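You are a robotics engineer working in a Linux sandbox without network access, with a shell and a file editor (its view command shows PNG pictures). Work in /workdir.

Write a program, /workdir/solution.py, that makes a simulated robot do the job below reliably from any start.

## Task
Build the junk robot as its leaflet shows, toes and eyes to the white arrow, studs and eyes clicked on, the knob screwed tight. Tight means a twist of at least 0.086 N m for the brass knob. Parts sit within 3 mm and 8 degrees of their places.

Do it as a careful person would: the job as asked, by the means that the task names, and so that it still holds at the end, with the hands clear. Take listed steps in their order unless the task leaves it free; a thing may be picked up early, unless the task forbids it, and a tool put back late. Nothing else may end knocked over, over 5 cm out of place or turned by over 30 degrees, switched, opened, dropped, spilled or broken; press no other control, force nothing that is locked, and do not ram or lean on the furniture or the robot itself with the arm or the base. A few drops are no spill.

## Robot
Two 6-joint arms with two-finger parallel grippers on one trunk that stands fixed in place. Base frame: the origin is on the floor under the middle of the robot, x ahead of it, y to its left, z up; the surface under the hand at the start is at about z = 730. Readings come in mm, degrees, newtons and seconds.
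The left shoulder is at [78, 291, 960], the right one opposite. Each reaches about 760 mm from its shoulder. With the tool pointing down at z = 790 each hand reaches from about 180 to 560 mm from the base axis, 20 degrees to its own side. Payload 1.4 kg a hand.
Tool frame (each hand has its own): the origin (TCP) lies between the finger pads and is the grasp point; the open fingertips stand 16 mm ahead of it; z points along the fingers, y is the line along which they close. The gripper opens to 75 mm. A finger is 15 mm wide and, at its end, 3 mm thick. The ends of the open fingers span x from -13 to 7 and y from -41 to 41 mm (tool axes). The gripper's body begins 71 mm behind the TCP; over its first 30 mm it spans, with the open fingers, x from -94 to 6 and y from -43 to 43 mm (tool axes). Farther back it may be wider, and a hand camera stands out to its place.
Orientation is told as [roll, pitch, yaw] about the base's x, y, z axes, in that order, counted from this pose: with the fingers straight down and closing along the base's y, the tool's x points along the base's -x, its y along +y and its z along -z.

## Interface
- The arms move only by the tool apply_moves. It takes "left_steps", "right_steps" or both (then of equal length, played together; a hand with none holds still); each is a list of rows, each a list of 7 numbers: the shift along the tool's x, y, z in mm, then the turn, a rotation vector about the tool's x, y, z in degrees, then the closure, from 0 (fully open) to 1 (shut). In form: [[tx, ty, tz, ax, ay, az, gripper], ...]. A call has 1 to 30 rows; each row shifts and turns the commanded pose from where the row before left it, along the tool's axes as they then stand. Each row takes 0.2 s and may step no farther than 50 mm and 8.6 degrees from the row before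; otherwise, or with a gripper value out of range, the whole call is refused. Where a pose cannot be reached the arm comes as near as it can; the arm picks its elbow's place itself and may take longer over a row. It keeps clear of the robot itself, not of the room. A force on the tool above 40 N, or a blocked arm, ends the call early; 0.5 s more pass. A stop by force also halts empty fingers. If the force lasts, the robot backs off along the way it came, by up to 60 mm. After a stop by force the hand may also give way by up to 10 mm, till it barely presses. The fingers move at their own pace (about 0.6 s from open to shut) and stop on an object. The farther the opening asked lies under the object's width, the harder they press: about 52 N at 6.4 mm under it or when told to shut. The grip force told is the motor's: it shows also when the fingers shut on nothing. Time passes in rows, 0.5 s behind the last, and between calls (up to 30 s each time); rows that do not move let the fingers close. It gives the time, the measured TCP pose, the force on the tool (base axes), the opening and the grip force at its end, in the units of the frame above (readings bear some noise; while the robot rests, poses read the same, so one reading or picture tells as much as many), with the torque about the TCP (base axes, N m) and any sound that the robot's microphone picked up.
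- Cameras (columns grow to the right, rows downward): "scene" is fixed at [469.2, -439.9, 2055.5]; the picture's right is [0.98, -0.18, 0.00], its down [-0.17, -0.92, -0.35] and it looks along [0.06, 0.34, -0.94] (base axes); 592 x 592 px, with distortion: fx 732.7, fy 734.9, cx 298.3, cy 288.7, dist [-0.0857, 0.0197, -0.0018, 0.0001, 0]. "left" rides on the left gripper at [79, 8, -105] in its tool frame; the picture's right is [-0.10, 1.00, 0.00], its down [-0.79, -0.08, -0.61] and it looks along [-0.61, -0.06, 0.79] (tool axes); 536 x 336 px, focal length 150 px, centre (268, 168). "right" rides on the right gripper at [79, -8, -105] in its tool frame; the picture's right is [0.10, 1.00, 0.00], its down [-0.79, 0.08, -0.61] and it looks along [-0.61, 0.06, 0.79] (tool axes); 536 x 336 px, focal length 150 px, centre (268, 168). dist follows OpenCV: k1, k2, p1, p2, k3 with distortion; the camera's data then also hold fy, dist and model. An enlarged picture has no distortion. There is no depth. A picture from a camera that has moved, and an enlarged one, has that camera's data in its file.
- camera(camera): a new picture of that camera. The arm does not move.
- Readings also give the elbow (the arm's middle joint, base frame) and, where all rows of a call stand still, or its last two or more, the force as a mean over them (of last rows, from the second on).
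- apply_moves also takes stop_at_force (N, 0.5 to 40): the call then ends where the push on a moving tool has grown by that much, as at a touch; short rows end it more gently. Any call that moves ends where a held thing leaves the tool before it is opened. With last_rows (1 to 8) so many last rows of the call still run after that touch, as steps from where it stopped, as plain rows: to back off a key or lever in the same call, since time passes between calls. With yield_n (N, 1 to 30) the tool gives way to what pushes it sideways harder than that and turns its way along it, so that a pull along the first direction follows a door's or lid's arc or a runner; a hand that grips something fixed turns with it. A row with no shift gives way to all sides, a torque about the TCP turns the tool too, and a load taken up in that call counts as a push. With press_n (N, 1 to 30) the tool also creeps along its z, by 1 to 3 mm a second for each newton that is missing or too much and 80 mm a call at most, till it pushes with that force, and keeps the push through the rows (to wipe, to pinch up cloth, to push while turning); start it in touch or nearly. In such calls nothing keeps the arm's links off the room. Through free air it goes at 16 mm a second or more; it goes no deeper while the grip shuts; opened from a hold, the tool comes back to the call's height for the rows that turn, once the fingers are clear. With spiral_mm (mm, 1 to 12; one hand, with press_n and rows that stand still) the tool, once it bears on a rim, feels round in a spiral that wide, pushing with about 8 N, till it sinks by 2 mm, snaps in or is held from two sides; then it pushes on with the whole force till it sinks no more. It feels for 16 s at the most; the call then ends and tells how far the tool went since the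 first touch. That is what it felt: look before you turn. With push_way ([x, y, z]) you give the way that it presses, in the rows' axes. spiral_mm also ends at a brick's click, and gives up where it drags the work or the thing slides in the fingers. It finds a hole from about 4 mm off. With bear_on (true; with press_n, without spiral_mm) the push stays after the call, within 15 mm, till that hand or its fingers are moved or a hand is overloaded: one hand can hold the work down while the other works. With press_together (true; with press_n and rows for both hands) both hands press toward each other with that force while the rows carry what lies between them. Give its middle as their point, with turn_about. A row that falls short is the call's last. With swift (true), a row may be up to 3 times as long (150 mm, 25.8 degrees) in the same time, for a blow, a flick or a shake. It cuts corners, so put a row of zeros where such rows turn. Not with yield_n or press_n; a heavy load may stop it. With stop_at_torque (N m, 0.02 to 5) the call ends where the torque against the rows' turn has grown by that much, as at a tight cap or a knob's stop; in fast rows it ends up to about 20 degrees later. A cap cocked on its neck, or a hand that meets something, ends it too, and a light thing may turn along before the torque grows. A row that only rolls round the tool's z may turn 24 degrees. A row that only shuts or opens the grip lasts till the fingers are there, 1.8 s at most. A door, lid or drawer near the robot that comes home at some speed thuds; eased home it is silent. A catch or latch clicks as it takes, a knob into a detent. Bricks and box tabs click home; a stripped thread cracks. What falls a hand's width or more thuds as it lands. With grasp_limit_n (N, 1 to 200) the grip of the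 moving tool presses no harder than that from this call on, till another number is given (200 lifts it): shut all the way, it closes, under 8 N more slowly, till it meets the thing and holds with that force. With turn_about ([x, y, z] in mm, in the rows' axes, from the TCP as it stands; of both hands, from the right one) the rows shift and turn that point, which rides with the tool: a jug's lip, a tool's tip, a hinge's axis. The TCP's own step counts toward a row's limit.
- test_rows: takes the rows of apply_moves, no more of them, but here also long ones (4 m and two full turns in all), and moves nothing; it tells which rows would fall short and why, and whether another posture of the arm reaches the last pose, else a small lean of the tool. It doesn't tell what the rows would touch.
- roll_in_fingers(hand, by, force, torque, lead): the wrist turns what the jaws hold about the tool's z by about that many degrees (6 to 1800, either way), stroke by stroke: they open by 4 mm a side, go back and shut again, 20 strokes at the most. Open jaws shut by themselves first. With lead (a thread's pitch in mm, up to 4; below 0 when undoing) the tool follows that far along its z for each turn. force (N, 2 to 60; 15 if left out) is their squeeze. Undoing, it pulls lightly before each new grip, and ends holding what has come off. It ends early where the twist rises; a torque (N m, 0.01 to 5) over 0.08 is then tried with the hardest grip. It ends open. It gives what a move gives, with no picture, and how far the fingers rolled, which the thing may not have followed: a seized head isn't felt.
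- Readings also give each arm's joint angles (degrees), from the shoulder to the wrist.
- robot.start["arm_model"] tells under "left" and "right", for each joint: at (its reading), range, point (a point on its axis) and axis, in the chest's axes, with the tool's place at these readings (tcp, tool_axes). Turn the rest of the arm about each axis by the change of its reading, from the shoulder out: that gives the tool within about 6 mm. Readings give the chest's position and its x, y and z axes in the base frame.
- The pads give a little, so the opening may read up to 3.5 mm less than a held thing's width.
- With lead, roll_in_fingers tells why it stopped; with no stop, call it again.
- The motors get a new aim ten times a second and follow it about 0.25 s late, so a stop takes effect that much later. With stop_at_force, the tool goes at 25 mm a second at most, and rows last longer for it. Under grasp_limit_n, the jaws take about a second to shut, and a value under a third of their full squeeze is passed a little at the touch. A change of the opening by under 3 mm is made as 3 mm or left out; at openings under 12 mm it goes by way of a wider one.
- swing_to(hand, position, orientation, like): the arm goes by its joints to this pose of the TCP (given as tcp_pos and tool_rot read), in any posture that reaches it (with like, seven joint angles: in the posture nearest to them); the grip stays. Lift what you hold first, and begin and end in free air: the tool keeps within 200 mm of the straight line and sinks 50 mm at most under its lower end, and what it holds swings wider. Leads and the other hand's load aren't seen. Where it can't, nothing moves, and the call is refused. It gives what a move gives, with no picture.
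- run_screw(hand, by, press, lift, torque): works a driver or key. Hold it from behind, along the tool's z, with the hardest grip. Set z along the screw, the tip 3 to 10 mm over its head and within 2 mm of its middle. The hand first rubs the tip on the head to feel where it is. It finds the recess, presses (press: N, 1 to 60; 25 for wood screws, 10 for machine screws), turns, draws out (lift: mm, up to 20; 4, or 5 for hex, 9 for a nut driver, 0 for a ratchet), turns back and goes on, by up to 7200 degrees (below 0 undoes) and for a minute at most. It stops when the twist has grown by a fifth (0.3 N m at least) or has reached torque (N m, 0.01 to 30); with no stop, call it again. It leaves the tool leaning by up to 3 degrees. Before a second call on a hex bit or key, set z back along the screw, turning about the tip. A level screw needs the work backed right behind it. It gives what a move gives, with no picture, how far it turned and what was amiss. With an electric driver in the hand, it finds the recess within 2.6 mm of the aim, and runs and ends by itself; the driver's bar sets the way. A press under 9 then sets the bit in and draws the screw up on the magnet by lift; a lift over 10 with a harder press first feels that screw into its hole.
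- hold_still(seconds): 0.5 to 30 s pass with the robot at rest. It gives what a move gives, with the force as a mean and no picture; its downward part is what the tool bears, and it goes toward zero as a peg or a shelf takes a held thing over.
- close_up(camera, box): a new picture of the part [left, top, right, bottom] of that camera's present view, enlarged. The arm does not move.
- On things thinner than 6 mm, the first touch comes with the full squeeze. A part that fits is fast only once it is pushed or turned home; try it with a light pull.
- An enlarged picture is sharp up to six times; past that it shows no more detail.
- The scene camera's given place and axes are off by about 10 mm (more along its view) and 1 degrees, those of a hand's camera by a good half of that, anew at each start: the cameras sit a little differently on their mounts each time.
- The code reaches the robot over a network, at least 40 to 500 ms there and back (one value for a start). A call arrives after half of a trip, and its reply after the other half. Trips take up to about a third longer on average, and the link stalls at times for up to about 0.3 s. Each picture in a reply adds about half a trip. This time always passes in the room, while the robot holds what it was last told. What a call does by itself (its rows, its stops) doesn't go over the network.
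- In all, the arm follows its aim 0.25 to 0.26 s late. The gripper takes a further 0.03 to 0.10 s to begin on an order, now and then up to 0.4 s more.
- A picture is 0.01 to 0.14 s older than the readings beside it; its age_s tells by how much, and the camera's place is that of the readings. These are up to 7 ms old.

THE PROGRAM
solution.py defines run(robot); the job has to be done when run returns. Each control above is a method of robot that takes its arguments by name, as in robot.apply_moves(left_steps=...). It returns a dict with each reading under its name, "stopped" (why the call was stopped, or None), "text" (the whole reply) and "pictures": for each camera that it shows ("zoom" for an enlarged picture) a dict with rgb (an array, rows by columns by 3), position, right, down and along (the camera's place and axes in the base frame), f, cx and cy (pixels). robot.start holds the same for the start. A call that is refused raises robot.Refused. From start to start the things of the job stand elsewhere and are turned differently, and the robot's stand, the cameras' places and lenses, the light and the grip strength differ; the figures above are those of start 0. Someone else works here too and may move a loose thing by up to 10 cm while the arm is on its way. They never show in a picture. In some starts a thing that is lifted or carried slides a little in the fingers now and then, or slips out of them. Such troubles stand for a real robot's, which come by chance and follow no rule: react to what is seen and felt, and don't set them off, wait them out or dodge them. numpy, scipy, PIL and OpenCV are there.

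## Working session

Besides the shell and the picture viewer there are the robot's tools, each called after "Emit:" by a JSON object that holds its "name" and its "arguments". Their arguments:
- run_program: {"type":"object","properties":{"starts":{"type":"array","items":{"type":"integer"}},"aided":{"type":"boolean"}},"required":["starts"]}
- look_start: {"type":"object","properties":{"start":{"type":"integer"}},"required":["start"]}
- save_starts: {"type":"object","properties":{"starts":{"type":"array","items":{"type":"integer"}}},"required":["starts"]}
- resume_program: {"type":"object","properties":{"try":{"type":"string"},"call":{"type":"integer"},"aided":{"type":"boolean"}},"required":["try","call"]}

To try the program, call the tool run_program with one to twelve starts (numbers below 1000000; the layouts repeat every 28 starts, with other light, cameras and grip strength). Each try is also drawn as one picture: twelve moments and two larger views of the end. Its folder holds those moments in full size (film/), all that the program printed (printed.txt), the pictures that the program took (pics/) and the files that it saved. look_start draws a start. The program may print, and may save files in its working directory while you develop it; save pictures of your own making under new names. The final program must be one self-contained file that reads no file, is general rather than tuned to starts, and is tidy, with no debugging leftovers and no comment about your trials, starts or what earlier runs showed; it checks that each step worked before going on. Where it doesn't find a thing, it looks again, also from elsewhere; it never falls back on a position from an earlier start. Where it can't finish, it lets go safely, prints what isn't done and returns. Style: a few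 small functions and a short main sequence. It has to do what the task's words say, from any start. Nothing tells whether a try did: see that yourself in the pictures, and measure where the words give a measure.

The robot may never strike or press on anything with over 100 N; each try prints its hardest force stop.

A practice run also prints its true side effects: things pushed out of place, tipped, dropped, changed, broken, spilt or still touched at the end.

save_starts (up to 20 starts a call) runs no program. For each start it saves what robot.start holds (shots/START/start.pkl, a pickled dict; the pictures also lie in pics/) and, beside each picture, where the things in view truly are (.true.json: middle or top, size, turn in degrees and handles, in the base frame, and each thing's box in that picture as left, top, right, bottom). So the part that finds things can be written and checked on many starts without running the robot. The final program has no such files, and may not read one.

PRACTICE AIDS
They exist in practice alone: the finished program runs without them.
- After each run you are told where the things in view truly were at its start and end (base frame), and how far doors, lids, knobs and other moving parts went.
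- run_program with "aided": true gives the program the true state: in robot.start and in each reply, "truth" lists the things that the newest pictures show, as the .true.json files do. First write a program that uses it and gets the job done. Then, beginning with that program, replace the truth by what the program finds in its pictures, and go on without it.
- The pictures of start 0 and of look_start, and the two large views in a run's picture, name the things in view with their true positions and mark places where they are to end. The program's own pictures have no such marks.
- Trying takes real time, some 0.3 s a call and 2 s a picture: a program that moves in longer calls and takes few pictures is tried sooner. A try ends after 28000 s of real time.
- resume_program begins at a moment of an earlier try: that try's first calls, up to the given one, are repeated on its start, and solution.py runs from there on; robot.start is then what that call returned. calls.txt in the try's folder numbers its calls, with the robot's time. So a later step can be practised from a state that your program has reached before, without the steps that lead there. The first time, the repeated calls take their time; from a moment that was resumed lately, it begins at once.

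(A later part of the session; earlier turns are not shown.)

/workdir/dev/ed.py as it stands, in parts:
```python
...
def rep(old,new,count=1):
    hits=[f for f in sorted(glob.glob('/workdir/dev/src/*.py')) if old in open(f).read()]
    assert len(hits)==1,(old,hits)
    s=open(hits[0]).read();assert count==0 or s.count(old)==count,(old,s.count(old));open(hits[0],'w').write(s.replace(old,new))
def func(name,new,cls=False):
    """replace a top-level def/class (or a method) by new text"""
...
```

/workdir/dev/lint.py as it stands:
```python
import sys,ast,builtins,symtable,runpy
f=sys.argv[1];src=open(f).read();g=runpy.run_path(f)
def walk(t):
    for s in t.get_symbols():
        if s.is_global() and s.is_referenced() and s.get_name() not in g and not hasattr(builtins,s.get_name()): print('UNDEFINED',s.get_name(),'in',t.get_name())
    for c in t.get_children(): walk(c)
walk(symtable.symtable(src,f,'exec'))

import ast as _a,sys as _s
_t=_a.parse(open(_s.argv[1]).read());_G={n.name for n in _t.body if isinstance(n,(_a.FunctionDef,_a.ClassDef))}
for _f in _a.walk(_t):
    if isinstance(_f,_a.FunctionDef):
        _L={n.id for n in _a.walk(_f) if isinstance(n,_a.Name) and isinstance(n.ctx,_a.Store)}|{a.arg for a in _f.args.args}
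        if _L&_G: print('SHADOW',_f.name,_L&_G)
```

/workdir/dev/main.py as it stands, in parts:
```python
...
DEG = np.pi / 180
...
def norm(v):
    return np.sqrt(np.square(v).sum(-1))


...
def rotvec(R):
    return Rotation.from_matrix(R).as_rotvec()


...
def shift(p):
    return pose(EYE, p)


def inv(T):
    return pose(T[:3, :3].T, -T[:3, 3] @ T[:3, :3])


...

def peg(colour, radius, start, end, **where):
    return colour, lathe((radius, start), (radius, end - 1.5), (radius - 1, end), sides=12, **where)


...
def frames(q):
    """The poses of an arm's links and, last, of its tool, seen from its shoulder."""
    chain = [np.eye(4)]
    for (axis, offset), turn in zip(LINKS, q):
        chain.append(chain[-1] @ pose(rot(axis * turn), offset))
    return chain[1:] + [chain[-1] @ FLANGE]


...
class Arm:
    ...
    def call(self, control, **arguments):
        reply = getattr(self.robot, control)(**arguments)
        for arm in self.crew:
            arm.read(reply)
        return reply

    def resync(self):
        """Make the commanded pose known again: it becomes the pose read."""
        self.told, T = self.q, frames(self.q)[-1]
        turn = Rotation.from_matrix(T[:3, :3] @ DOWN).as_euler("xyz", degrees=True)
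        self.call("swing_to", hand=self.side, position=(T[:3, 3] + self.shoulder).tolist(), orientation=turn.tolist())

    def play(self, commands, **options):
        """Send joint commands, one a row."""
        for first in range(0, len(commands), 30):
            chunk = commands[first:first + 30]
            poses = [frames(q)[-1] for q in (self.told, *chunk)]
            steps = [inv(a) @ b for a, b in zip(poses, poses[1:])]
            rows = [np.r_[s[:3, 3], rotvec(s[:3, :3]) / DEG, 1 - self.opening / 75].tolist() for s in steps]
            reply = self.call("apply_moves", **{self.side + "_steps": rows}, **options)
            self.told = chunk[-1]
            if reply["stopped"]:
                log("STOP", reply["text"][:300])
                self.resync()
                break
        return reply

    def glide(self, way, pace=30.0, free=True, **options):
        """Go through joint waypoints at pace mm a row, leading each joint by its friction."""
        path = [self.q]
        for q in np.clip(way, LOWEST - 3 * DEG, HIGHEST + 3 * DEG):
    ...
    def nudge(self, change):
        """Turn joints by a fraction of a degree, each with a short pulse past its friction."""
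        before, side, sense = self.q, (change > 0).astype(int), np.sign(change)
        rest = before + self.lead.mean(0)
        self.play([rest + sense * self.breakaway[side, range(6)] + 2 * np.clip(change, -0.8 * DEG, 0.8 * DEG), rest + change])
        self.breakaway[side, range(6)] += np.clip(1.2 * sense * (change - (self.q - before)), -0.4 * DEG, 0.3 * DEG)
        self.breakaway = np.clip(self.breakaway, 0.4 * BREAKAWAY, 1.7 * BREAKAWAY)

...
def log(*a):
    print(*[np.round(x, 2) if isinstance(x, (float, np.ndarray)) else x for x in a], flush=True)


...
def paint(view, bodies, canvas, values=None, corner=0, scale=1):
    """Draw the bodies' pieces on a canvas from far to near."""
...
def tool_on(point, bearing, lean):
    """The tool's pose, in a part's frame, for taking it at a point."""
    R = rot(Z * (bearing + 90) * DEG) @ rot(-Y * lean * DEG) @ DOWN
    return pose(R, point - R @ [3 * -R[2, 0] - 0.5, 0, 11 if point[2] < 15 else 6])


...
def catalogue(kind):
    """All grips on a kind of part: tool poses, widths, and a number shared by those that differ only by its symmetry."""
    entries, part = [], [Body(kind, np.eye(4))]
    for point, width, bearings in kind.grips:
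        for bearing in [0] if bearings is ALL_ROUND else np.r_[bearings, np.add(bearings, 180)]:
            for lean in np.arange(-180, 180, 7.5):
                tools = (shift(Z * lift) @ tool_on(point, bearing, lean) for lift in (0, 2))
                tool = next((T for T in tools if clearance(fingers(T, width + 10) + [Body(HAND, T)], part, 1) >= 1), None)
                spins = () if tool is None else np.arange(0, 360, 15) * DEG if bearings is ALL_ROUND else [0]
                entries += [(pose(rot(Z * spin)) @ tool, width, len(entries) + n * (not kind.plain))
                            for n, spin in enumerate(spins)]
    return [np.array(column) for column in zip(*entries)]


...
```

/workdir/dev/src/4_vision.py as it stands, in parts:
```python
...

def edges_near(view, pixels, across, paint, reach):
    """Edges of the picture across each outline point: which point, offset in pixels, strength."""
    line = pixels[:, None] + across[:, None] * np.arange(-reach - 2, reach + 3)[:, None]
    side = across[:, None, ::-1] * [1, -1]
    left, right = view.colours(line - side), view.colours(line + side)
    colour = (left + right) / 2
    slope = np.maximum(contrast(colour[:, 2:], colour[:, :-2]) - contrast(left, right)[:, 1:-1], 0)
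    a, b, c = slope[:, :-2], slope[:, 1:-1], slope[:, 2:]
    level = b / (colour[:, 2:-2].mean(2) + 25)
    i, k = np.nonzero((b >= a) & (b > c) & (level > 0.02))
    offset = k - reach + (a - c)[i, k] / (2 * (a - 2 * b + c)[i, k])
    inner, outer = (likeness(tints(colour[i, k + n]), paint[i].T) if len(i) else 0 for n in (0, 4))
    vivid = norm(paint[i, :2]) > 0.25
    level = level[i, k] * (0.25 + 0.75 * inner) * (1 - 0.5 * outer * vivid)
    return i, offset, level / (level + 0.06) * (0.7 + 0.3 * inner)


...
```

```bash
cd /workdir/dev; cat src/9c_seat.py src/9d_job.py lab.py smoke.py; tail -30 tmp/o1 2>/dev/null || tail -30 ../tmp/o1
```

```text
# ---------------------------------------------------------------- putting parts on

def look_at_work(cell, arm, seat, doubt):
    """Measure, with both hands' cameras, how the held part stands to its host."""
    part = arm.held
    views = [a.camera.view(part.T[:3, 3], 55 if part.shape is TIN else 34) for a in cell.arms]
    free = {part: spread(0.5, 0.4 if part.shape is TIN else 0.8), seat.host: spread([0.3, 0.3, 0.2], [0.4, 0.4, doubt])}
    free.update({cell.stand: flat(0.5 * doubt, 0.5 * doubt)} | {a.camera: spread(0.7 * doubt, 0.12 * doubt) for a in cell.arms})
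    bodies = [part, seat.host] + [p for p in cell.resting(seat.host) if p.rides(cell.stand)]
    scores = fit(views, bodies, free, cell.screens(), (int(14 * doubt), 5, 3, 3))
    for a in cell.arms:
        a.believe_camera()
    log("  work", scores[:2], apply(inv(seat.at(seat.peg)), part.T[:3, 3]), np.cross(seat.at()[:3, 2], part.T[:3, 2]) / DEG, arm.force)
    snap("work", cell, views, bodies)
    return apply(inv(seat.at(seat.peg)), part.T[:3, 3])


def squared(part, seat, out):
    """The pose on the seat's axis that is nearest to how the part is turned now."""
    T = seat.at(out)
    return T @ pose(rot(Z * heading((inv(T) @ part.T)[:, 0]))) if part.shape.swing else T


def bring(cell, grip, seat):
    """Carry the held part to just off the tip of its peg. Returns how far out it is to be let go."""
    arm, part = grip.arm, grip.arm.held
    cost, turn, release = mountings(cell, grip, part, seat)
    log("  mounting", cost, release)
    if turn is None:
        raise Trouble(f"the {part.shape.name} cannot be seated as it is held")
    postures = [arm.solve(seat.at(out) @ turn @ grip.local) for out in (seat.peg + 12, release)]
    if turn[2, 2] < 0:
        part.T = part.T @ about(part.shape.centre, Y * np.pi)
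    tip = seat.at(seat.peg)[:3, 3]
    watch(cell, cell.other(arm), arm, postures, tip)
    travel(cell, arm, postures[0])
    check_hold(cell, arm)
    for a in cell.arms:
        locate_hand(cell, a, tip)
    look_at_work(cell, arm, seat, 1.2)
    return release


def thread(cell, arm, seat):
    """Line the held part's hole up with the peg and start it on."""
    part = arm.held
    holes = [-19 * X, 19 * X] if part.shape is TIN else [0 * X]
    for attempt in range(4):
        arm.go(squared(part, seat, seat.peg + 6) @ inv(arm.hold), 8)
        for n in range(5):
            look_at_work(cell, arm, seat, 0.5)
            before, (stroke, way) = arm.q, arm.stroke(arm.q, arm.hold[:3, 3], -seat.at()[:3, 2])
            goal = shift(-2.5 * way) @ squared(part, seat, seat.peg - 0.5) @ inv(arm.hold)
            arm.trim(goal, apply(arm.hold, holes), way, 0.35 + 0.2 * (n > 0), 1.4 + 0.3 * (n > 0))
            if arm.q is before:
                break
        arm.glide([arm.q + stroke * ((seat.at(seat.peg - 4) @ inv(arm.hold) - arm.T) @ arm.hold[:, 3])[:3].dot(way)], 5, False)
        at = look_at_work(cell, arm, seat, 1.0)
        if at[2] < -1.5 and norm(at[:2]) < 1.2:
            return
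        arm.go(shift(-way * 10) @ arm.T, 8, free=False)
        look_at_work(cell, arm, seat, 1.2)
    raise Trouble(f"the {part.shape.name} does not go onto its peg")


def slide(cell, arm, seat, out):
    """Move the held part along its peg until it is no farther out than that."""
    for beyond in (0, 4, 8):
        arm.go(squared(arm.held, seat, out - 1.5 - beyond) @ inv(arm.hold), 6, free=False)
        if look_at_work(cell, arm, seat, 1.5)[2] + seat.peg < out:
            break


def put_on(cell, grip, seat):
    arm, part = grip.arm, grip.arm.held
    release = bring(cell, grip, seat)
    thread(cell, arm, seat)
    slide(cell, arm, seat, release + (1 if seat.level else 4))
    let_go(cell, arm, seat.host)
    withdraw(cell, arm)
    part.T, seat.part = squared(part, seat, 0) if part.shape.plain else seat.at(), part


def fetch(cell, seat):
    """Get a part for a seat into a hand, so held that it can be put on."""
    for _ in range(8):
        part, grip, place = next_move(cell, seat)
        if grip is None:
            drag(cell, part, *best_drag(cell, part))
            continue
        lift(cell, grip, part)
        if place is None:
            return grip
        lay_down(cell, grip.arm, place)
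    raise Trouble(f"no way to take the {seat.kind.name}")


def mount(cell, seat):
    if seat.level or seat.kind in (SHOE, HEAD):
        turn_stand(cell, best_turn(cell, seat))
    put_on(cell, fetch(cell, seat), seat)
def leaflet(cell):
    """The seats, in the leaflet's order."""
    stand, tin, head, front = cell.stand, cell.tin, cell.head, rot(X * np.pi / 2)
    return [*[Seat(kind, stand, (x, 0, z), 98.2 - z) for kind, z in ((SHOE, 16), (REEL, 28), (CHINA, 60)) for x in (-19, 19)],
            Seat(TIN, stand, (0, 0, 74), 24.2),
            *[Seat(STUD, tin, (x, 0, 70), 7) for x in (-29, 29)],
            Seat(COG, tin, (0, -22, 42), 15, front),
            *[Seat(LIMB, tin, (37 * s, 0, 49), 20, rot(Z * s * np.pi / 2) @ front) for s in (-1, 1)],
            Seat(COLLAR, tin, (0, 0, 70), 94.4), Seat(HEAD, tin, (0, 0, 82), 82.4),
            *[Seat(EYEBALL, head, (x, -18, 23), 7, front) for x in (-12.5, 12.5)],
            *[Seat(kind, tin, (0, 0, z), 164.4 - z) for kind, z in ((DOME, 118), (BLUE, 140), (KNOB, 154))]]
def snap(*a):
    pass
def get_ready(robot):
    cell = Cell(robot)
    find_board(cell)
    for arm in cell.arms:
        arm.resync()
        measure_mount(arm)
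        park(cell, arm)
    align_scene(cell)
    for arm in cell.arms:
        calibrate(cell, arm)
        park(cell, arm)
    return cell
"""dev harness: call counting, checkpoints, overlays"""
from dv import *
import traceback,io
cv2.setNumThreads(1)
SHAPES={id(v):k for k,v in vars(main).items() if isinstance(v,Shape)}
class Bot:
    def __init__(s,robot): s._r=robot;s.n=0;s.start=robot.start;s.Refused=robot.Refused;s.clock=0;s.last=None
    def __getattr__(s,name):
        def f(**k):
            s.n+=1;r=getattr(s._r,name)(**k);s.clock=r.get('clock',s.clock);s.last=r
            for l in r['text'].split('\n'):
                if any(w in l.lower() for w in('sound','heard','click','thud','crack')): print(f'#{s.n} SOUND',l[:200])
            return r
        return f
BOT=None
class Pk(pickle.Pickler):
    def persistent_id(s,o): return 'bot' if isinstance(o,Bot) else SHAPES.get(id(o)) if isinstance(o,Shape) else None
class Un(pickle.Unpickler):
    def persistent_load(s,k): return BOT if k=='bot' else getattr(main,k)
def ckpt(*o):
    Pk(open(f'ck{BOT.n}.pkl','wb')).dump((BOT.n,o));print(f'== ckpt {BOT.n} clock {BOT.clock:.0f} cpu {time.process_time():.0f} real {time.time()-T0:.0f}',flush=True)
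def load(path):
    n,o=Un(open(path,'rb')).load()
    if BOT: BOT.n=n
    return o
def begin(robot):
    global BOT,T0;BOT=Bot(robot);T0=time.time();os.makedirs('ov',exist_ok=True);return BOT
def _snap(tag,cell,views,bodies):
    Image.fromarray(np.hstack([label(draw(v,bodies,cell.screens())[:336],f'{BOT.n} {tag}') for v in views])).save(f'ov/{BOT.n:04}_{tag}.jpg',quality=88)
def _log(*a): print(f'#{BOT.n if BOT else 0}',*[np.round(x,2) if isinstance(x,(float,np.floating,np.ndarray)) else x for x in a],flush=True)
main.snap=snap=_snap;main.log=log=_log
def pack(v): return dict(rgb=v.rgb,f=v.f,cx=v.middle[0]+.5,cy=v.middle[1]+.5,T=v.camera.T.copy(),cam=v.camera.name,gain=v.camera.gain.copy())

_play,_glide=Arm.play,Arm.glide
def _rec(x): pickle.dump(x,open('moves.pkl','ab'))
def play(s,commands,**o):
    q,t=s.q,s.told;r=_play(s,commands,**o)
    _rec(dict(n=BOT.n,side=s.side,q0=q,told=t,cmd=np.array(commands),q1=s.q,f=s.force,m=r[s.side+'_moment'],held=s.held and s.held.shape.name,o=o,by=sys._getframe(1).f_code.co_name,goal=getattr(s,'_goal',None),lead=s.lead.copy(),stopped=r['stopped']));s._goal=None
    return r
def glide(s,way,*a,**o):
    s._goal=(way[-1],a,o);return _glide(s,way,*a,**o)
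Arm.play,Arm.glide=play,glide
def resume(robot,path):
    begin(robot);cell,seats=load('/workdir/runs/'+path)
    return cell,seats
"""kinematic fake robot that shows the believed world: catches python errors"""
from t_plan import *
import lab
RGB={n:tuple(float(x) for x in np.clip(np.exp(np.array([c[0],0,c[1]])-(c[0]+c[1])/3+np.clip((c[3]+c[4])/2,-1.5,1))*140-12,0,255)) for n,c in COLOURS.items()}
class Sim:
    Refused=KeyError
    def __init__(s,k):
        s.cell=world(k);s.start=Fake(k).start;s.q={a.side:a.q for a in s.cell.arms};s.c=dict(s.q);s.gap=dict(left=75,right=75);s.last={}
    def reply(s,**k):
        r=dict(stopped=None,text='',clock=0,**k)
        for a in s.cell.arms:
            T=frames(s.q[a.side])[-1];r.update({a.side+'_tcp_pos':T[:3,3]+a.shoulder,a.side+'_tool_rot':Rotation.from_matrix(T[:3,:3]@DOWN).as_euler('xyz',degrees=True),a.side+'_finger_gap':s.gap[a.side],a.side+'_contact_force':[0,0,0],a.side+'_moment':[0,0,0],a.side+'_grasp_force':0})
        return r
    def swing_to(s,hand,**k): s.c[hand]=s.q[hand];return s.reply()
    def hold_still(s,**k): return s.reply()
    def apply_moves(s,**k):
        for a in s.cell.arms:
            for r in k.get(a.side+'_steps',[]):
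                r=np.array(r);assert norm(r[:3])<50 and norm(r[3:6])<8.6 and 0<=r[6]<=1,r
                c=s.c[a.side]=joints(frames(s.c[a.side])[-1]@pose(rot(r[3:6]*DEG),r[:3]));s.q[a.side]=np.clip(s.q[a.side],c-FRICTION,c+FRICTION);g=75*(1-r[6])
                if g<s.gap[a.side] and not a.held:
                    P=np.vstack([apply(inv(a.tool(s.q[a.side]))@p.T,p.shape.skin[:,:3]) for p in s.cell.resting()]);P=P[(abs(P[:,1])<s.gap[a.side]/2)&(P[:,2]<16)&(P[:,2]>-20)&(abs(P[:,0])<7)]
                    g=max(g,np.ptp(P[:,1]) if len(P) else 0)
                if not a.held or g>s.gap[a.side]: s.gap[a.side]=g
        return s.reply()
    def close_up(s,camera,box):
        cam={'scene':s.cell.scene,'left':s.cell.arms[0].camera,'right':s.cell.arms[1].camera}[camera];z=cam.size[0]/(box[2]-box[0]);d=cam.data
        p=dict(rgb=np.full((*cam.size[::-1],3),(80,110,90),np.uint8),f=d['f']*z,cx=(d['cx']-box[0])*z,cy=(d['cy']-box[1])*z);v=View(p,cam)
        s.last.update({q:q.T for q in s.cell.parts if q.T is not None})
        paint(v,[s.cell.board],p['rgb'],RGB);paint(v,[b for b in s.cell.screens() if b is not s.cell.board]+[Body(q.shape,shift([-30,-20,0])@s.last[q]) for q in s.cell.parts if q.T is None],p['rgb'],RGB|{'any':(170,110,70)})
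        return s.reply(pictures={'zoom':p})
def fake(k):
    s=Sim(k);os.makedirs('/workdir/tmp/smoke',exist_ok=True);os.chdir('/workdir/tmp/smoke');bot=begin(s);main.snap=lambda*a:0;lab._rec=lambda x:0;main.log=lab._log
    for o in [s.cell.scene,*s.cell.arms,*[a.camera for a in s.cell.arms]]: o.robot=bot
    for a in s.cell.arms: park(s.cell,a)
    return s.cell
if __name__=='__main__':
    cell=fake(int(sys.argv[1]));seats=leaflet(cell);a,b=map(int,sys.argv[2:4])
    for s in seats[:a]: s.part=p=cell.loose(s.kind)[0];p.T=s.at();p.attach(s.host)
    for s in seats[a:b]: mount(cell,s)
    print('smoke ok')
                         ~~~~~^^^^^^^^
  File "/workdir/dev/main.py", line 1650, in mount
    put_on(cell, fetch(cell, seat), seat)
    ~~~~~~^^^^^^^^^^^^^^^^^^^^^^^^^^^^^^^
  File "/workdir/dev/main.py", line 1626, in put_on
    thread(cell, arm, seat)
    ~~~~~~^^^^^^^^^^^^^^^^^
  File "/workdir/dev/main.py", line 1603, in thread
    arm.trim(goal, apply(arm.hold, holes), way, 0.35 + 0.2 * (n > 0), 1.4 + 0.3 * (n > 0))
    ~~~~~~~~^^^^^^^^^^^^^^^^^^^^^^^^^^^^^^^^^^^^^^^^^^^^^^^^^^^^^^^^^^^^^^^^^^^^^^^^^^^^^^
  File "/workdir/dev/main.py", line 727, in trim
    self.nudge(change * (norm(J) * abs(change) > 0.4))
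    ~~~~~~~~~~^^^^^^^^^^^^^^^^^^^^^^^^^^^^^^^^^^^^^^^^
  File "/workdir/dev/main.py", line 695, in nudge
    self.play([rest + sense * self.breakaway[side, range(6)] + 2 * np.clip(change, -0.8 * DEG, 0.8 * DEG), rest + change])
    ~~~~~~~~~^^^^^^^^^^^^^^^^^^^^^^^^^^^^^^^^^^^^^^^^^^^^^^^^^^^^^^^^^^^^^^^^^^^^^^^^^^^^^^^^^^^^^^^^^^^^^^^^^^^^^^^^^^^^^
  File "/workdir/dev/lab.py", line 37, in play
    q,t=s.q,s.told;r=_play(s,commands,**o)
                     ~~~~~^^^^^^^^^^^^^^^^
  File "/workdir/dev/main.py", line 653, in play
    reply = self.call("apply_moves", **{self.side + "_steps": rows}, **options)
  File "/workdir/dev/main.py", line 635, in call
    reply = getattr(self.robot, control)(**arguments)
  File "/workdir/dev/lab.py", line 10, in f
    s.n+=1;r=getattr(s._r,name)(**k);s.clock=r.get('clock',s.clock);s.last=r
             ~~~~~~~~~~~~~~~~~~^^^^^
  File "/workdir/dev/smoke.py", line 19, in apply_moves
    r=np.array(r);assert norm(r[:3])<50 and norm(r[3:6])<8.6 and 0<=r[6]<=1,r
                         ^^^^^^^^^^^^^^^^^^^^^^^^^^^^^^^^^^^^^^^^^^^^^^^^^^
AssertionError: [ 42.19  -3.15 -82.13  -0.09   1.28 -16.95   1.  ]
```

```bash
cd /workdir/dev; f=$(ls tmp/o1 ../tmp/o1 2>/dev/null | head -1); grep -v "^ " $f | tail -25; cat ed.py build.sh; cat t_plan.py
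```

```text
#268   plan 1.37
#268 take tea tin left lean -30.0 [414.  258.  824.2]
#274   sees 0.6 0.94 [ 0.09  0.04  0.    0.    0.   -0.02]
#276   sees 0.61 0.93 [ 0.05 -0.02  0.    0.   -0.   -0.05]
#277   trim 0 [-0.02 -0.53 -0.01]
#278   gap 5.81 6 [0 0 0]
#280   hold 0.7 [ 0.77 -0.56 -1.04  0.57  0.07  0.34]
#280   mounting 1.08 0.0
#285   hold 0.67 [ 0.98  0.14 -1.05  0.03  0.34 -0.02]
#289   work [0.69 0.7 ] [-0.58 -0.49 13.81] [-0.24 -0.07 -0.  ] [0 0 0]
#292   work [0.7  0.62] [-0.24  2.    5.96] [ 0.05 -0.13 -0.  ] [0 0 0]
#306   trim failed [-0.35 -0.46 -0.29]
#308   work [0.72 0.16] [0.51 0.63 7.4 ] [-1.29  0.37  0.  ] [0 0 0]
#322   trim failed [ 0.63 -0.42  0.71]
#324   work [0.72 0.09] [-0.05 -0.15 12.18] [-0.31  0.27  0.  ] [0 0 0]
#338   trim failed [ 1.6  -1.44  1.15]
#340   work [0.69 0.  ] [ 0.34 -0.16 14.55] [-0.64 -0.56 -0.  ] [0 0 0]
#354   trim failed [ 1.59 -5.84  2.17]
#356   work [0.64 0.  ] [ 0.4  -0.14  2.95] [-0.95 -0.1   0.  ] [0 0 0]
#370   trim failed [ 5.23 -6.58  5.73]
#373   work [0.69 0.  ] [-0.13  0.04  0.  ] [-0.01 -0.    0.  ] [0 0 0]
#376   work [0.66 0.  ] [ 0. -0.  0.] [-0. -0.  0.] [0 0 0]
#379   work [0.66 0.  ] [ 0. -0.  0.] [-0. -0.  0.] [0 0 0]
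Traceback (most recent call last):
AssertionError: [ 42.19  -3.15 -82.13  -0.09   1.28 -16.95   1.  ]
import glob,re
def rep(old,new,count=1):
    hits=[f for f in sorted(glob.glob('/workdir/dev/src/*.py')) if old in open(f).read()]
    assert len(hits)==1,(old,hits)
    s=open(hits[0]).read();assert count==0 or s.count(old)==count,(old,s.count(old));open(hits[0],'w').write(s.replace(old,new))
def func(name,new,cls=False):
    """replace a top-level def/class (or a method) by new text"""
    ind='    ' if cls else ''
    pat=re.compile(r'^'+ind+r'(def|class) '+name+r'\b.*?(?=^(?:'+(r'    \S|' if cls else '')+r'\S)|\Z)',re.S|re.M)
    hits=[f for f in sorted(glob.glob('/workdir/dev/src/*.py')) if pat.search(open(f).read())]
    assert len(hits)==1,(name,hits)
    s=open(hits[0]).read();assert len(pat.findall(s))==1,name
    open(hits[0],'w').write(pat.sub(lambda m:(new.strip('\n')+('\n\n' if cls else '\n\n\n')) if new else '',s))
#!/bin/bash
cd /workdir/dev; python3 - <<'P'
import glob
open('main.py','w').write('\n\n\n'.join(open(f).read().strip('\n') for f in sorted(glob.glob('src/*.py')))+'\n')
P
python3 lint.py main.py | grep -v " in top"
from lab import *
class Fake:
    def __init__(s,k): s.start=pickle.load(open(f'../shots/{k}/start.pkl','rb'))
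LOG=[];main.log=lambda *a:LOG.append(a)
def world(k):
  cell=Cell(Fake(k));find_board(cell)
  for t in json.load(open(glob.glob(f'../shots/{k}/**/*scene*.true.json',recursive=True)[0]))['things']:
    p=next(p for p in cell.parts if p.T is None and p.shape.name==t['name'].replace(' cotton',''));R=rot(Z*t['yaw']*DEG);c=np.array(t['centre'])
    if p.shape is not HEAD:
        l=apply(inv(cell.board.T),c);n=(abs(l[:2])-[250,165]).argmax();R=rot(np.cross(Z,cell.board.T[:3,n]*np.sign(l[n]))*t['tilt']*DEG)@R
    p.T=pose(R,c-R@p.shape.centre);settle(cell,p,c+Z*1000)
  for p in cell.parts:
    while p.T is None:
        T=cell.board.T@shift(RANDOM.uniform([-235,-150,0],[235,150,0]))
        if clearance([Body(p.shape,T)],cell.resting())>14: p.T=T
  return cell
if __name__=='__main__':
 for k in eval(sys.argv[1]):
  cell=world(k);st=cell.stand;t0=time.process_time();print('start',k,end=': ')
  def turn(w):
    while abs(w)>.05:
        g,t=turning_grip(cell,w);st.T=st.T@pose(rot(Z*t));w-=t;print(f'<{g.arm.side[0]}{t/DEG:.0f}>',end='')
  w=wrap(heading(cell.arms[1].shoulder-st.centre)-heading(-st.T[:,1]));turn(w*(abs(w)>.3))
  for s in leaflet(cell):
    print(s.kind.name.split()[-1],end='')
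    try:
      if s.kind in(SHOE,HEAD) or s.local[2,2]<.5: turn(best_turn(cell,s))
      for n in range(5):
        part,g,T=next_move(cell,s)
        if g is None:
            d=best_drag(cell,part)
            if not d: raise Trouble('no drag')
            part.T=d[2]@inv(d[1])@part.T;settle(cell,part,part.centre+Z*1000);print(f'({d[0].side[0]}{norm(d[2][:3,3]-d[1][:3,3]):.0f})',end='');continue
        print(f'[{g.arm.side[0]}{angle(g.local[:3,2],-Z)/DEG*np.sign(-g.local[2,0]):.0f}',end=']' if T is not None else f' {LOG[-1][1]:.1f}]')
        if T is None: break
        part.T=T;part.regrips+=1
      else: print('FAIL',end='')
    except Trouble as e: print('FAIL',e,end='');part=next(p for p in cell.parts if p.shape is s.kind and not p.carrier)
    part.T=s.at();part.attach(s.host);print(end=' ',flush=True)
  print('cpu %.0f'%(time.process_time()-t0))
```

```bash
cd /workdir/dev; python3 - <<'P'
from ed import *
rep("self.nudge(change * (norm(J) * abs(change) > 0.4))","self.nudge(change * (norm(J) * abs(change) > 0.4) / max(1, abs(change).max() / (1.5 * DEG)))")
rep("def edges_near(view, pixels, across, paint, reach):","def edges_near(view, pixels, across, expected, reach):")
rep("paint[i].T","expected[i].T")
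rep("norm(paint[i, :2])","norm(expected[i, :2])")
rep("(shift(Z * lift) @ tool_on(point, bearing, lean) for lift in (0, 2))","(shift(Z * up) @ tool_on(point, bearing, lean) for up in (0, 2))")
rep("def peg(colour","def pin(colour")
rep('peg("','pin("',0)
func('play','''
    def play(self, commands, **options):
        """Send joint commands, one a row."""
        commands = [q for a, b in zip([self.told, *commands], commands)
                    for q in np.linspace(a, b, int((abs(b - a) @ REACH) / 48 + 2 * (abs(b - a).sum() > 8 * DEG)) + 2)[1:]]
        for first in range(0, len(commands), 30):
            chunk = commands[first:first + 30]
            poses = [frames(q)[-1] for q in (self.told, *chunk)]
            steps = [inv(a) @ b for a, b in zip(poses, poses[1:])]
            rows = [np.r_[s[:3, 3], rotvec(s[:3, :3]) / DEG, 1 - self.opening / 75].tolist() for s in steps]
            reply = self.call("apply_moves", **{self.side + "_steps": rows}, **options)
            self.told = chunk[-1]
            if reply["stopped"]:
                log("STOP", reply["text"][:300])
                self.resync()
                break
        return reply
''',cls=True) if 0 else None
P
./build.sh
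```

```text
(no output)
```

Emit:
{"name": "run_program", "arguments": {"starts": [0,1,4]}}

```text
start 0: the program crashed; ended at 407 s after 295 calls; force stops 0; side effects: figure shoe0 is still touched; picture: runs/017_start0/film.png
truly, at the start (base frame, mm): iron stand middle [527.0, 32.0, 791.0], turned -45.0 degrees; copper shoe middle [354.0, 74.0, 748.0], turned 114.0 degrees; red cotton reel middle [620.0, -73.0, 758.0], turned -46.0 degrees; china bead middle [343.0, -118.0, 737.0], turned -143.0 degrees; copper shoe middle [319.0, -8.0, 748.0], turned -26.0 degrees; red cotton reel middle [400.0, -66.0, 758.0], turned 38.0 degrees; china bead middle [450.0, -124.0, 749.0], turned -87.0 degrees; tea tin middle [414.0, 258.0, 824.0], turned 136.0 degrees; spring arm middle [553.0, -69.0, 748.0], turned 131.0 degrees; spring arm middle [739.0, -52.0, 748.0], turned -161.0 degrees; red cog middle [395.0, 45.0, 748.0], turned 138.0 degrees; collar cog middle [426.0, 122.0, 748.0], turned -45.0 degrees; spice tin middle [660.0, 7.0, 760.0], turned -45.0 degrees; bell dome middle [370.0, 175.0, 753.0], turned -45.0 degrees; blue bead middle [482.0, 124.0, 749.0], turned -31.0 degrees; shoulder stud middle [269.0, 78.0, 748.0], turned -45.0 degrees
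truly, at the end (base frame, mm): iron stand middle [527.0, 32.0, 791.0], turned -45.0 degrees; copper shoe middle [532.0, 15.0, 846.0], turned -42.0 degrees; red cotton reel middle [620.0, -73.0, 758.0], turned -46.0 degrees; china bead middle [343.0, -118.0, 737.0], turned -143.0 degrees; copper shoe middle [506.0, 37.0, 764.0], turned -44.0 degrees; red cotton reel middle [383.0, -9.0, 758.0], turned 35.0 degrees; china bead middle [450.0, -124.0, 749.0], turned -87.0 degrees; tea tin middle [414.0, 258.0, 824.0], turned 136.0 degrees; spring arm middle [553.0, -69.0, 748.0], turned 131.0 degrees; spring arm middle [739.0, -52.0, 748.0], turned -161.0 degrees; red cog middle [395.0, 45.0, 748.0], turned 138.0 degrees; collar cog middle [426.0, 122.0, 748.0], turned -45.0 degrees; spice tin middle [660.0, 7.0, 760.0], turned -45.0 degrees; bell dome middle [370.0, 175.0, 753.0], turned -45.0 degrees; blue bead middle [482.0, 124.0, 749.0], turned -31.0 degrees; shoulder stud middle [269.0, 78.0, 748.0], turned -45.0 degrees
0.09 -0.01  0.19]
#271   work [0.6  0.69] [ 0.16 -0.   -1.23] [ 2.14 -3.3   0.  ] [-1.6 -1.  -0.7]
#274   work [0.61 0.59] [ 0.97  3.23 11.47] [ 2.22 -3.23  0.  ] [ 1.5  0.3 -0.2]
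#277   work [0.6  0.37] [ 1.5  -1.88  8.92] [ 0.01  0.08 -0.  ] [-2.2 -1.3 -1.1]
#279   trim 2 [0.2  0.29 0.26]
#281   work [0.59 0.04] [2.06 0.8  5.48] [ 0.28  0.13 -0.  ] [1.5 0.5 0.3]
Traceback (most recent call last):
  File "solution.py", line 7, in run
    mount(cell,s);ckpt(cell,seats)
    ~~~~~^^^^^^^^
  File "/workdir/dev/main.py", line 1650, in mount
    put_on(cell, fetch(cell, seat), seat)
    ~~~~~~^^^^^^^^^^^^^^^^^^^^^^^^^^^^^^^
  File "/workdir/dev/main.py", line 1626, in put_on
    thread(cell, arm, seat)
    ~~~~~~^^^^^^^^^^^^^^^^^
  File "/workdir/dev/main.py", line 1603, in thread
    arm.trim(goal, apply(arm.hold, holes), way, 0.35 + 0.2 * (n > 0), 1.4 + 0.3 * (n > 0))
    ~~~~~~~~^^^^^^^^^^^^^^^^^^^^^^^^^^^^^^^^^^^^^^^^^^^^^^^^^^^^^^^^^^^^^^^^^^^^^^^^^^^^^^
  File "/workdir/dev/main.py", line 727, in trim
    self.nudge(change * (norm(J) * abs(change) > 0.4) / max(1, abs(change).max() / (1.5 * DEG)))
    ~~~~~~~~~~^^^^^^^^^^^^^^^^^^^^^^^^^^^^^^^^^^^^^^^^^^^^^^^^^^^^^^^^^^^^^^^^^^^^^^^^^^^^^^^^^^
  File "/workdir/dev/main.py", line 695, in nudge
    self.play([rest + sense * self.breakaway[side, range(6)] + 2 * np.clip(change, -0.8 * DEG, 0.8 * DEG), rest + change])
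    ~~~~~~~~~^^^^^^^^^^^^^^^^^^^^^^^^^^^^^^^^^^^^^^^^^^^^^^^^^^^^^^^^^^^^^^^^^^^^^^^^^^^^^^^^^^^^^^^^^^^^^^^^^^^^^^^^^^^^^
  File "/workdir/dev/lab.py", line 37, in play
    q,t=s.q,s.told;r=_play(s,commands,**o)
                     ~~~~~^^^^^^^^^^^^^^^^
  File "/workdir/dev/main.py", line 653, in play
    reply = self.call("apply_moves", **{self.side + "_steps": rows}, **options)
  File "/workdir/dev/main.py", line 635, in call
    reply = getattr(self.robot, control)(**arguments)
  File "/workdir/dev/lab.py", line 10, in f
    s.n+=1;r=getattr(s._r,name)(**k);s.clock=r.get('clock',s.clock);s.last=r
             ~~~~~~~~~~~~~~~~~~^^^^^
Refused: row 1 steps farther than a row can; nothing moved

start 1: the program crashed; ended at 397 s after 181 calls; force stops 0; side effects: none; picture: runs/017_start1/film.png
truly, at the start (base frame, mm): iron stand middle [456.0, 103.0, 791.0], turned -45.0 degrees; copper shoe middle [550.0, 166.0, 748.0], turned 138.0 degrees; red cotton reel middle [238.0, 90.0, 758.0], turned 51.0 degrees; china bead middle [478.0, -51.0, 749.0], turned 33.0 degrees; copper shoe middle [327.0, -57.0, 747.0], turned 157.0 degrees; red cotton reel middle [495.0, 208.0, 758.0], turned -95.0 degrees; china bead middle [342.0, 83.0, 749.0], turned 34.0 degrees; tea tin middle [357.0, 313.0, 824.0], turned 129.0 degrees; spring arm middle [633.0, 27.0, 748.0], turned -45.0 degrees; spring arm middle [668.0, -8.0, 748.0], turned -45.0 degrees; red cog middle [262.0, 189.0, 748.0], turned 113.0 degrees; collar cog middle [411.0, 209.0, 748.0], turned 57.0 degrees; spice tin middle [589.0, 77.0, 760.0], turned -45.0 degrees; bell dome middle [299.0, 245.0, 753.0], turned -45.0 degrees; blue bead middle [255.0, 7.0, 740.0], turned 158.0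 degrees; shoulder stud middle [384.0, 32.0, 748.0], turned 15.0 degrees
truly, at the end (base frame, mm): iron stand middle [456.0, 102.0, 791.0], turned -45.0 degrees; copper shoe middle [436.0, 108.0, 764.0], turned -42.0 degrees; red cotton reel middle [251.0, 85.0, 762.0], turned 56.0 degrees; china bead middle [478.0, -51.0, 749.0], turned 33.0 degrees; copper shoe middle [278.0, 69.0, 748.0], turned -106.0 degrees; red cotton reel middle [495.0, 208.0, 758.0], turned -95.0 degrees; china bead middle [342.0, 83.0, 749.0], turned 34.0 degrees; tea tin middle [357.0, 313.0, 824.0], turned 129.0 degrees; spring arm middle [633.0, 27.0, 748.0], turned -45.0 degrees; spring arm middle [668.0, -8.0, 748.0], turned -45.0 degrees; red cog middle [262.0, 189.0, 748.0], turned 113.0 degrees; collar cog middle [411.0, 209.0, 748.0], turned 57.0 degrees; spice tin middle [589.0, 77.0, 760.0], turned -45.0 degrees; bell dome middle [299.0, 245.0, 753.0], turned -45.0 degrees; blue bead middle [255.0, 7.0, 740.0], turned 159.0 degrees; shoulder stud middle [379.0, 98.0, 748.0], turned 16.0 degrees
 0.42 -3.22 -0.26 -8.11]
#103   work [0.49 0.77] [-1.47 -0.42  7.18] [0.33 0.52 0.  ] [ 1.4 -0.3  0.6]
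#106   work [0.48 0.76] [0.68 1.14 7.25] [ 0.23 -0.41 -0.  ] [-0.7  0.9 -0.4]
#118   trim 12 [0.25 0.07 0.38]
#120   work [0.46 0.77] [ 0.34 -1.07  1.38] [-0.17  0.48  0.  ] [ 0.7  0.3 -0.4]
#124   trim 4 [-0.02  0.14  0.94]
#126   work [0.5  0.78] [1.32 0.46 0.93] [-0.02  0.06  0.  ] [-0.7 -0.7 -0.7]
#127   trim 1 [ 0.44 -0.12  0.83]
#129   work [0.59 0.77] [0.13 0.03 1.22] [ 0.13 -0.07 -0.  ] [-0.3  0.6 -0.5]
#129   trim 0 [ 0.54 -0.21  0.68]
#132   work [0.61 0.77] [-0.29 -0.23 -1.94] [0.55 0.49 0.  ] [-0.3  0.8 -1.1]
#135   work [0.57 0.63] [ -0.01   0.86 -61.9 ] [-0.   0.3  0. ] [ 1.5  0.3 -1.1]
#138   work [0.54 0.63] [  0.3    0.57 -68.84] [-0.2  -0.17 -0.  ] [-2.   0.5 -0.1]
== ckpt 140 clock 314 cpu 27 real 282
#140   best turn 0.44 0.0
#140   plan 6.61
#140 take copper shoe left lean -180.0 [332.23 -56.05 744.98]
#145   sees 0.27 0.7 [-0.49 -1.8   0.5  -0.55 -1.01  0.89]
#147   sees 0.24 0.69 [-0.44 -0.25 -0.06  0.56 -0.05  0.24]
#149   trim 1 [-0.93 -0.08  0.2 ]
#150   gap 23.7 24.0 [-1.8  1.1  0.8]
#152   hold 0.27 [ 2.28  0.44 -1.04  2.04 -1.46 -5.23]
#155   hold 0.27 [ 0.15  0.16 -0.36  0.82 -1.15 -0.26]
#156   laid [-1.    0.31  5.77  0.31  0.48  0.07] [-0.6  0.5  1.6]
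#159   sees 0.58 0.89 [-1.16  1.38 -0.   -0.    0.   -0.68]
#159   plan 5.62
#159 take copper shoe left lean 135.0 [286.75  71.76 748.15]
#163   sees 0.56 0.22 [-0.39  0.23 -0.    0.   -0.    0.81]
#165   sees 0.54 0.24 [-0.6  -0.49 -0.   -0.   -0.    0.32]
#180   trim failed [  1.94 -18.51 -30.44]
#181   gap 0.0 45.4 [-0.3  0.3  0.2]
Traceback (most recent call last):
  File "solution.py", line 7, in run
    mount(cell,s);ckpt(cell,seats)
    ~~~~~^^^^^^^^
  File "/workdir/dev/main.py", line 1650, in mount
    put_on(cell, fetch(cell, seat), seat)
                 ~~~~~^^^^^^^^^^^^
  File "/workdir/dev/main.py", line 1640, in fetch
    lift(cell, grip, part)
    ~~~~^^^^^^^^^^^^^^^^^^
  File "/workdir/dev/main.py", line 1469, in lift
    pick(cell, grip, part)
    ~~~~^^^^^^^^^^^^^^^^^^
  File "/workdir/dev/main.py", line 1452, in pick
    raise Trouble(f"the {part.shape.name} is not between the fingers")
main.Trouble: the copper shoe is not between the fingers

start 4: the program crashed; ended at 207 s after 118 calls; force stops 0; side effects: figure base is still touched; picture: runs/017_start4/film.png
truly, at the start (base frame, mm): iron stand middle [437.0, 185.0, 791.0], turned -132.0 degrees; copper shoe middle [416.0, -75.0, 747.0], turned 129.0 degrees; red cotton reel middle [262.0, 177.0, 758.0], turned -144.0 degrees; china bead middle [355.0, 119.0, 749.0], turned 2.0 degrees; copper shoe middle [437.0, -5.0, 748.0], turned 80.0 degrees; red cotton reel middle [294.0, 75.0, 758.0], turned -126.0 degrees; china bead middle [578.0, 39.0, 749.0], turned -60.0 degrees; tea tin middle [382.0, 351.0, 824.0], turned -45.0 degrees; spring arm middle [649.0, 3.0, 744.0], turned -82.0 degrees; spring arm middle [525.0, 94.0, 748.0], turned -130.0 degrees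; red cog middle [459.0, 66.0, 748.0], turned -134.0 degrees; collar cog middle [356.0, 264.0, 748.0], turned -45.0 degrees; spice tin middle [589.0, 148.0, 760.0], turned -45.0 degrees; bell dome middle [299.0, 316.0, 753.0], turned -45.0 degrees; blue bead middle [268.0, 243.0, 749.0], turned -134.0 degrees; shoulder stud middle [198.0, 219.0, 748.0], turned -45.0 degrees
truly, at the end (base frame, mm): iron stand middle [436.0, 185.0, 791.0], turned -132.0 degrees; copper shoe middle [416.0, -75.0, 746.0], turned 129.0 degrees; red cotton reel middle [262.0, 177.0, 758.0], turned -144.0 degrees; china bead middle [355.0, 119.0, 749.0], turned 2.0 degrees; copper shoe middle [437.0, -5.0, 748.0], turned 80.0 degrees; red cotton reel middle [294.0, 75.0, 758.0], turned -126.0 degrees; china bead middle [578.0, 39.0, 749.0], turned -60.0 degrees; tea tin middle [382.0, 351.0, 824.0], turned -45.0 degrees; spring arm middle [649.0, 2.0, 744.0], turned -81.0 degrees; spring arm middle [525.0, 94.0, 748.0], turned -130.0 degrees; red cog middle [459.0, 66.0, 748.0], turned -134.0 degrees; collar cog middle [356.0, 264.0, 748.0], turned -45.0 degrees; spice tin middle [589.0, 148.0, 760.0], turned -45.0 degrees; bell dome middle [299.0, 316.0, 753.0], turned -45.0 degrees; blue bead middle [268.0, 243.0, 749.0], turned -134.0 degrees; shoulder stud middle [198.0, 219.0, 748.0], turned -45.0 degrees
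.04  -0.07  -0.04]
#55 right sight 1 0.66 [ 0.25 -0.41  0.84  0.   -0.   -0.  ]
#57 right sight 1 0.65 [ 1.48 -2.78  1.82  0.    0.   -0.01]
#59 right sight 1 0.66 [ 1.6   0.54  0.33 -0.    0.    0.  ]
#61 right sight 1 0.61 [ 2.03 -2.81 -6.4  -0.01  0.    0.01]
#63 right sight 1 0.63 [-1.66 -2.03 -4.32 -0.    0.    0.01]
#65 right sight 1 0.63 [ 0.92 -2.02  1.02 -0.   -0.    0.  ]
#67 right sight 1 0.63 [ 1.44 -0.35  0.41  0.    0.    0.01]
#69 right sight 1 0.66 [ 0.34 -1.69  1.18  0.   -0.01 -0.  ]
#71 right sight 1 0.63 [ 0.31 -0.84 -3.05 -0.01 -0.    0.  ]
#73 right sight 1 0.63 [ 1.95 -1.03 -0.44  0.01 -0.    0.  ]
#75 right sight 1 0.62 [-0.53 -0.96  0.06  0.01  0.    0.01]
#75 [-32.67   1.56   1.55] [-0.6  -0.42 -0.35 -4.08 -1.99  1.38  0.    0.39  2.05  1.42  6.14  0.  ] [ 0.76  1.01 -0.96] [-0.33 -0.48 -0.1 ]
== ckpt 77 clock 149 cpu 24 real 129
#77 turn stand left 95.42 95.42
#82   sees 0.72 0.84 [-0.44  0.1   0.    0.   -0.    0.04]
#84   sees 0.7 0.83 [-0.02 -0.04 -0.   -0.    0.   -0.02]
#90   trim 5 [-0.48  0.23  0.19]
#91   gap 43.8 44.0 [-0.7  0.1 -0.8]
#92 STOP clock: 174.7
left_tcp_pos: [444.2, 195.4, 782.2]
left_tool_rot: [1.3, 2.8, -21.5]
left_contact_force: [-0.8, 1.7, -0.8]
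left_moment: [-0.01, 0.01, 0.0]
left_finger_gap: 13.4
left_grasp_force: 0.9
left_joint angles: [16.4, 50.7, 0.0, 78.1, 53.8, 91.5, -5.1]
left_elbow: [275.0, 236.9, 1127.1]
right_tc
#95   sees 0.11 0.62 [ 3.5   4.95 -0.   -0.    0.   -0.23]
#96 turn stand left 72.97 72.97
#100   sees 0.1 0.61 [ 3.91  5.7  -0.   -0.    0.    0.16]
#102   sees 0.11 0.6 [-0.26  0.13  0.    0.   -0.    0.01]
#117   trim failed [-2.69 -0.35 -0.48]
#118   gap 6.2 44.0 [-1.3 -3.2  0.2]
Traceback (most recent call last):
  File "solution.py", line 5, in run
    w=wrap(heading(cell.arms[1].shoulder-cell.stand.centre)-heading(-cell.stand.T[:,1]));turn_stand(cell,w*(abs(w)>.3))
                                                                                         ~~~~~~~~~~^^^^^^^^^^^^^^^^^^^^
  File "/workdir/dev/main.py", line 1540, in turn_stand
    pick(cell, grip, stand)
    ~~~~^^^^^^^^^^^^^^^^^^^
  File "/workdir/dev/main.py", line 1452, in pick
    raise Trouble(f"the {part.shape.name} is not between the fingers")
main.Trouble: the iron stand is not between the fingers
```

```bash
cd /workdir/runs; sed -n '/== ckpt/,$p' 017_start0/printed.txt | grep -v "^ " | cut -c1-150; grep -A25 STOP 017_start4/printed.txt | head -5; sed -n 90,94p 017_start4/calls.txt | cut -c1-600
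```

```text
== ckpt 77 clock 145 cpu 24 real 127
#77   best turn 0.54 0.0
#77   plan 0.59
#77 take copper shoe right lean 30.0 [309.55  -7.27 748.15]
#82   sees 0.68 0.84 [ 0.34  1.09 -0.   -0.   -0.    0.78]
#84   sees 0.65 0.75 [ 0.24  0.21 -0.   -0.    0.    0.1 ]
#86   trim 1 [ 0.15  0.4  -0.32]
#87   gap 24.1 24.0 [ 0.2 -0.2  0.3]
#89   hold 0.65 [ 1.01  0.93 -0.49  1.12 -0.09  2.86]
#89   mounting 0.17 0.0
#94   hold 0.68 [ 0.3  -0.09 -0.31  0.16  0.03  0.42]
#98   work [0.66 0.73] [ 0.24  1.2  13.91] [0.57 0.16 0.  ] [-1.8 -2.2 -0.9]
#101   work [0.58 0.74] [ 1.19 -2.22  5.71] [-0.21  0.55 -0.  ] [-0.3 -0.8 -0.7]
#109   trim 8 [-0.12 -0.15  0.21]
#111   work [0.58 0.72] [-1.12  0.64  1.57] [0.54 0.65 0.  ] [1.7 2.4 0.8]
#112   trim 1 [ 0.34 -0.13  0.59]
#114   work [0.57 0.72] [-0.49  0.46  1.64] [0.3  0.57 0.  ] [-0.3  0.2 -0.3]
#115   trim 1 [0.13 0.13 0.22]
#117   work [0.57 0.72] [0.15 0.45 1.8 ] [0.24 0.5  0.  ] [-0.6 -1.  -1.4]
#117   trim 0 [-0.01  0.11  0.14]
#120   work [0.57 0.72] [0.29 0.4  1.52] [0.22 0.53 0.  ] [-0.5  0.3 -0.4]
#123   work [0.63 0.73] [ 0.7   2.57 12.05] [0.56 0.34 0.  ] [-3.2 -2.4 -0.8]
#126   work [0.57 0.73] [ 0.97 -2.58 -0.01] [ 1.74 -2.53  0.  ] [-0.3  0.1 -1.2]
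#135   trim 9 [ 0.05 -0.09 -0.85]
#137   work [0.57 0.73] [-0.03  1.01  2.97] [ 2.5  -3.12  0.  ] [1.5 1.  0.8]
#137   trim 0 [-0.29 -0.41 -1.03]
#140   work [0.58 0.73] [-0.09  0.11 -1.16] [ 2.31 -2.73  0.  ] [ 0.4  1.1 -0.5]
#143   work [0.59 0.73] [ 0.86  3.83 12.08] [ 3.21 -3.26  0.  ] [ 0.5 -0.3 -1.2]
#146   work [0.6  0.72] [ 1.57  2.   11.15] [ 0.5 -0.2  0. ] [-2.2 -1.8  0.6]
#160   trim failed [-1.06 -0.19  1.86]
#162   work [0.58 0.73] [-1.53 -0.22 -0.78] [0.8  0.43 0.  ] [3.6 3.2 0. ]
#176   trim failed [-1.83 -1.4  -4.05]
#178   work [0.58 0.72] [-0.43  1.04  0.63] [0.53 0.53 0.  ] [-2.8 -1.  -2.4]
#184   trim 6 [0.22 0.36 0.59]
#186   work [0.59 0.72] [0.23 0.07 1.11] [0.26 0.46 0.  ] [-0.2  0.2 -1. ]
#186   trim 0 [0.22 0.43 0.83]
#189   work [0.59 0.73] [ 0.28 -0.19 -2.78] [0.08 0.84 0.  ] [-4.  -3.1 -1.7]
#192   work [0.53 0.7 ] [  0.32   0.14 -76.27] [0.02 0.05 0.  ] [-1.7  0.   0. ]
#195   work [0.49 0.69] [  0.3    0.23 -81.15] [-0.    0.04  0.  ] [0.4 1.5 0.1]
== ckpt 197 clock 276 cpu 29 real 274
#197   best turn 0.45 0.0
#197   plan 1.59
#197 take copper shoe left lean -7.5 [345.5   74.48 748.15]
#202   sees 0.63 0.83 [-0.23  0.4  -0.   -0.   -0.   -0.84]
#204   sees 0.55 0.82 [-0.03 -0.02 -0.    0.   -0.    0.24]
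#205   trim 0 [-0.54 -0.39  0.04]
#206   gap 23.7 24.0 [-1.1  0.9 -0.3]
#208   hold 0.36 [-1.6   0.06  0.76  0.09  0.91  0.22]
#211   hold 0.38 [ 0.31  0.08 -0.44 -0.18  0.35  0.63]
#212   laid [-0.62  0.44 -1.16  0.16  0.23  0.06] [-0.6  0.2  0.1]
#215   sees 0.62 0.86 [  1.34   1.56   0.    -0.     0.   -15.32]
#215   plan 0.69
#215 take copper shoe right lean 37.5 [294.07  84.52 748.15]
#222   sees 0.68 0.79 [-0.37 -0.47 -0.    0.    0.   -0.15]
#224   sees 0.64 0.66 [-0.46  0.37 -0.    0.    0.    0.27]
#225   trim 0 [ 0.15 -0.35 -0.2 ]
#226   gap 23.9 24.0 [ 0.2  0.8 -0.4]
#228   hold 0.64 [ 0.72  0.79 -0.9   2.57 -0.38  2.75]
#228   mounting 0.18 0.0
#234   hold 0.62 [ 0.33 -0.08 -0.28  0.02  0.26  0.41]
#238   work [0.6  0.67] [-3.01  0.45 14.63] [0.72 0.07 0.  ] [-0.2  0.1 -0.4]
#241   work [0.59 0.68] [-0.92 -0.14  4.56] [-0.17  0.25 -0.  ] [-3.2 -2.2 -1.9]
#245   trim 4 [-0.33 -0.23 -0.68]
#247   work [0.6  0.67] [1.13 1.04 2.72] [-0.41 -0.15 -0.  ] [-2.9 -2.  -0.4]
#251   trim 4 [ 0.15 -0.39 -0.66]
#253   work [0.6  0.67] [-0.99  0.75  2.69] [-0.07  0.14 -0.  ] [-0.9 -0.5 -0.7]
#254   trim 1 [-0.21  0.17 -1.02]
#256   work [0.59 0.66] [0.24 0.56 2.76] [-0.34  0.08 -0.  ] [ 0.3 -0.4 -1.2]
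#256   trim 0 [-0.13  0.06 -0.81]
#259   work [0.59 0.66] [0.17 0.05 0.39] [-0.38  0.26 -0.  ] [ 2.5  1.7 -0.3]
#262   work [0.6  0.67] [ 0.63  2.01 11.94] [-0.43  0.28 -0.  ] [-0.4  0.  -0.7]
#265   work [0.61 0.68] [-0.22 -0.87  0.93] [ 2.31 -3.04  0.  ] [ 0.4  0.2 -0.7]
#266   trim 1 [ 0.11 -0.19  0.27]
#268   work [0.62 0.72] [0.16 0.59 1.76] [ 2.36 -3.58  0.  ] [ 1.   0.2 -0.8]
#268   trim 0 [-0.09 -0.01  0.19]
#271   work [0.6  0.69] [ 0.16 -0.   -1.23] [ 2.14 -3.3   0.  ] [-1.6 -1.  -0.7]
#274   work [0.61 0.59] [ 0.97  3.23 11.47] [ 2.22 -3.23  0.  ] [ 1.5  0.3 -0.2]
#277   work [0.6  0.37] [ 1.5  -1.88  8.92] [ 0.01  0.08 -0.  ] [-2.2 -1.3 -1.1]
#279   trim 2 [0.2  0.29 0.26]
#281   work [0.59 0.04] [2.06 0.8  5.48] [ 0.28  0.13 -0.  ] [1.5 0.5 0.3]
Traceback (most recent call last):
Refused: row 1 steps farther than a row can; nothing moved
#92 STOP clock: 174.7
left_tcp_pos: [444.2, 195.4, 782.2]
left_tool_rot: [1.3, 2.8, -21.5]
left_contact_force: [-0.8, 1.7, -0.8]
left_moment: [-0.01, 0.01, 0.0]
90 169.2 s apply_moves
91 171.1 s apply_moves
92 174.7 s apply_moves
93 175.5 s swing_to
94 176.5 s apply_moves
```

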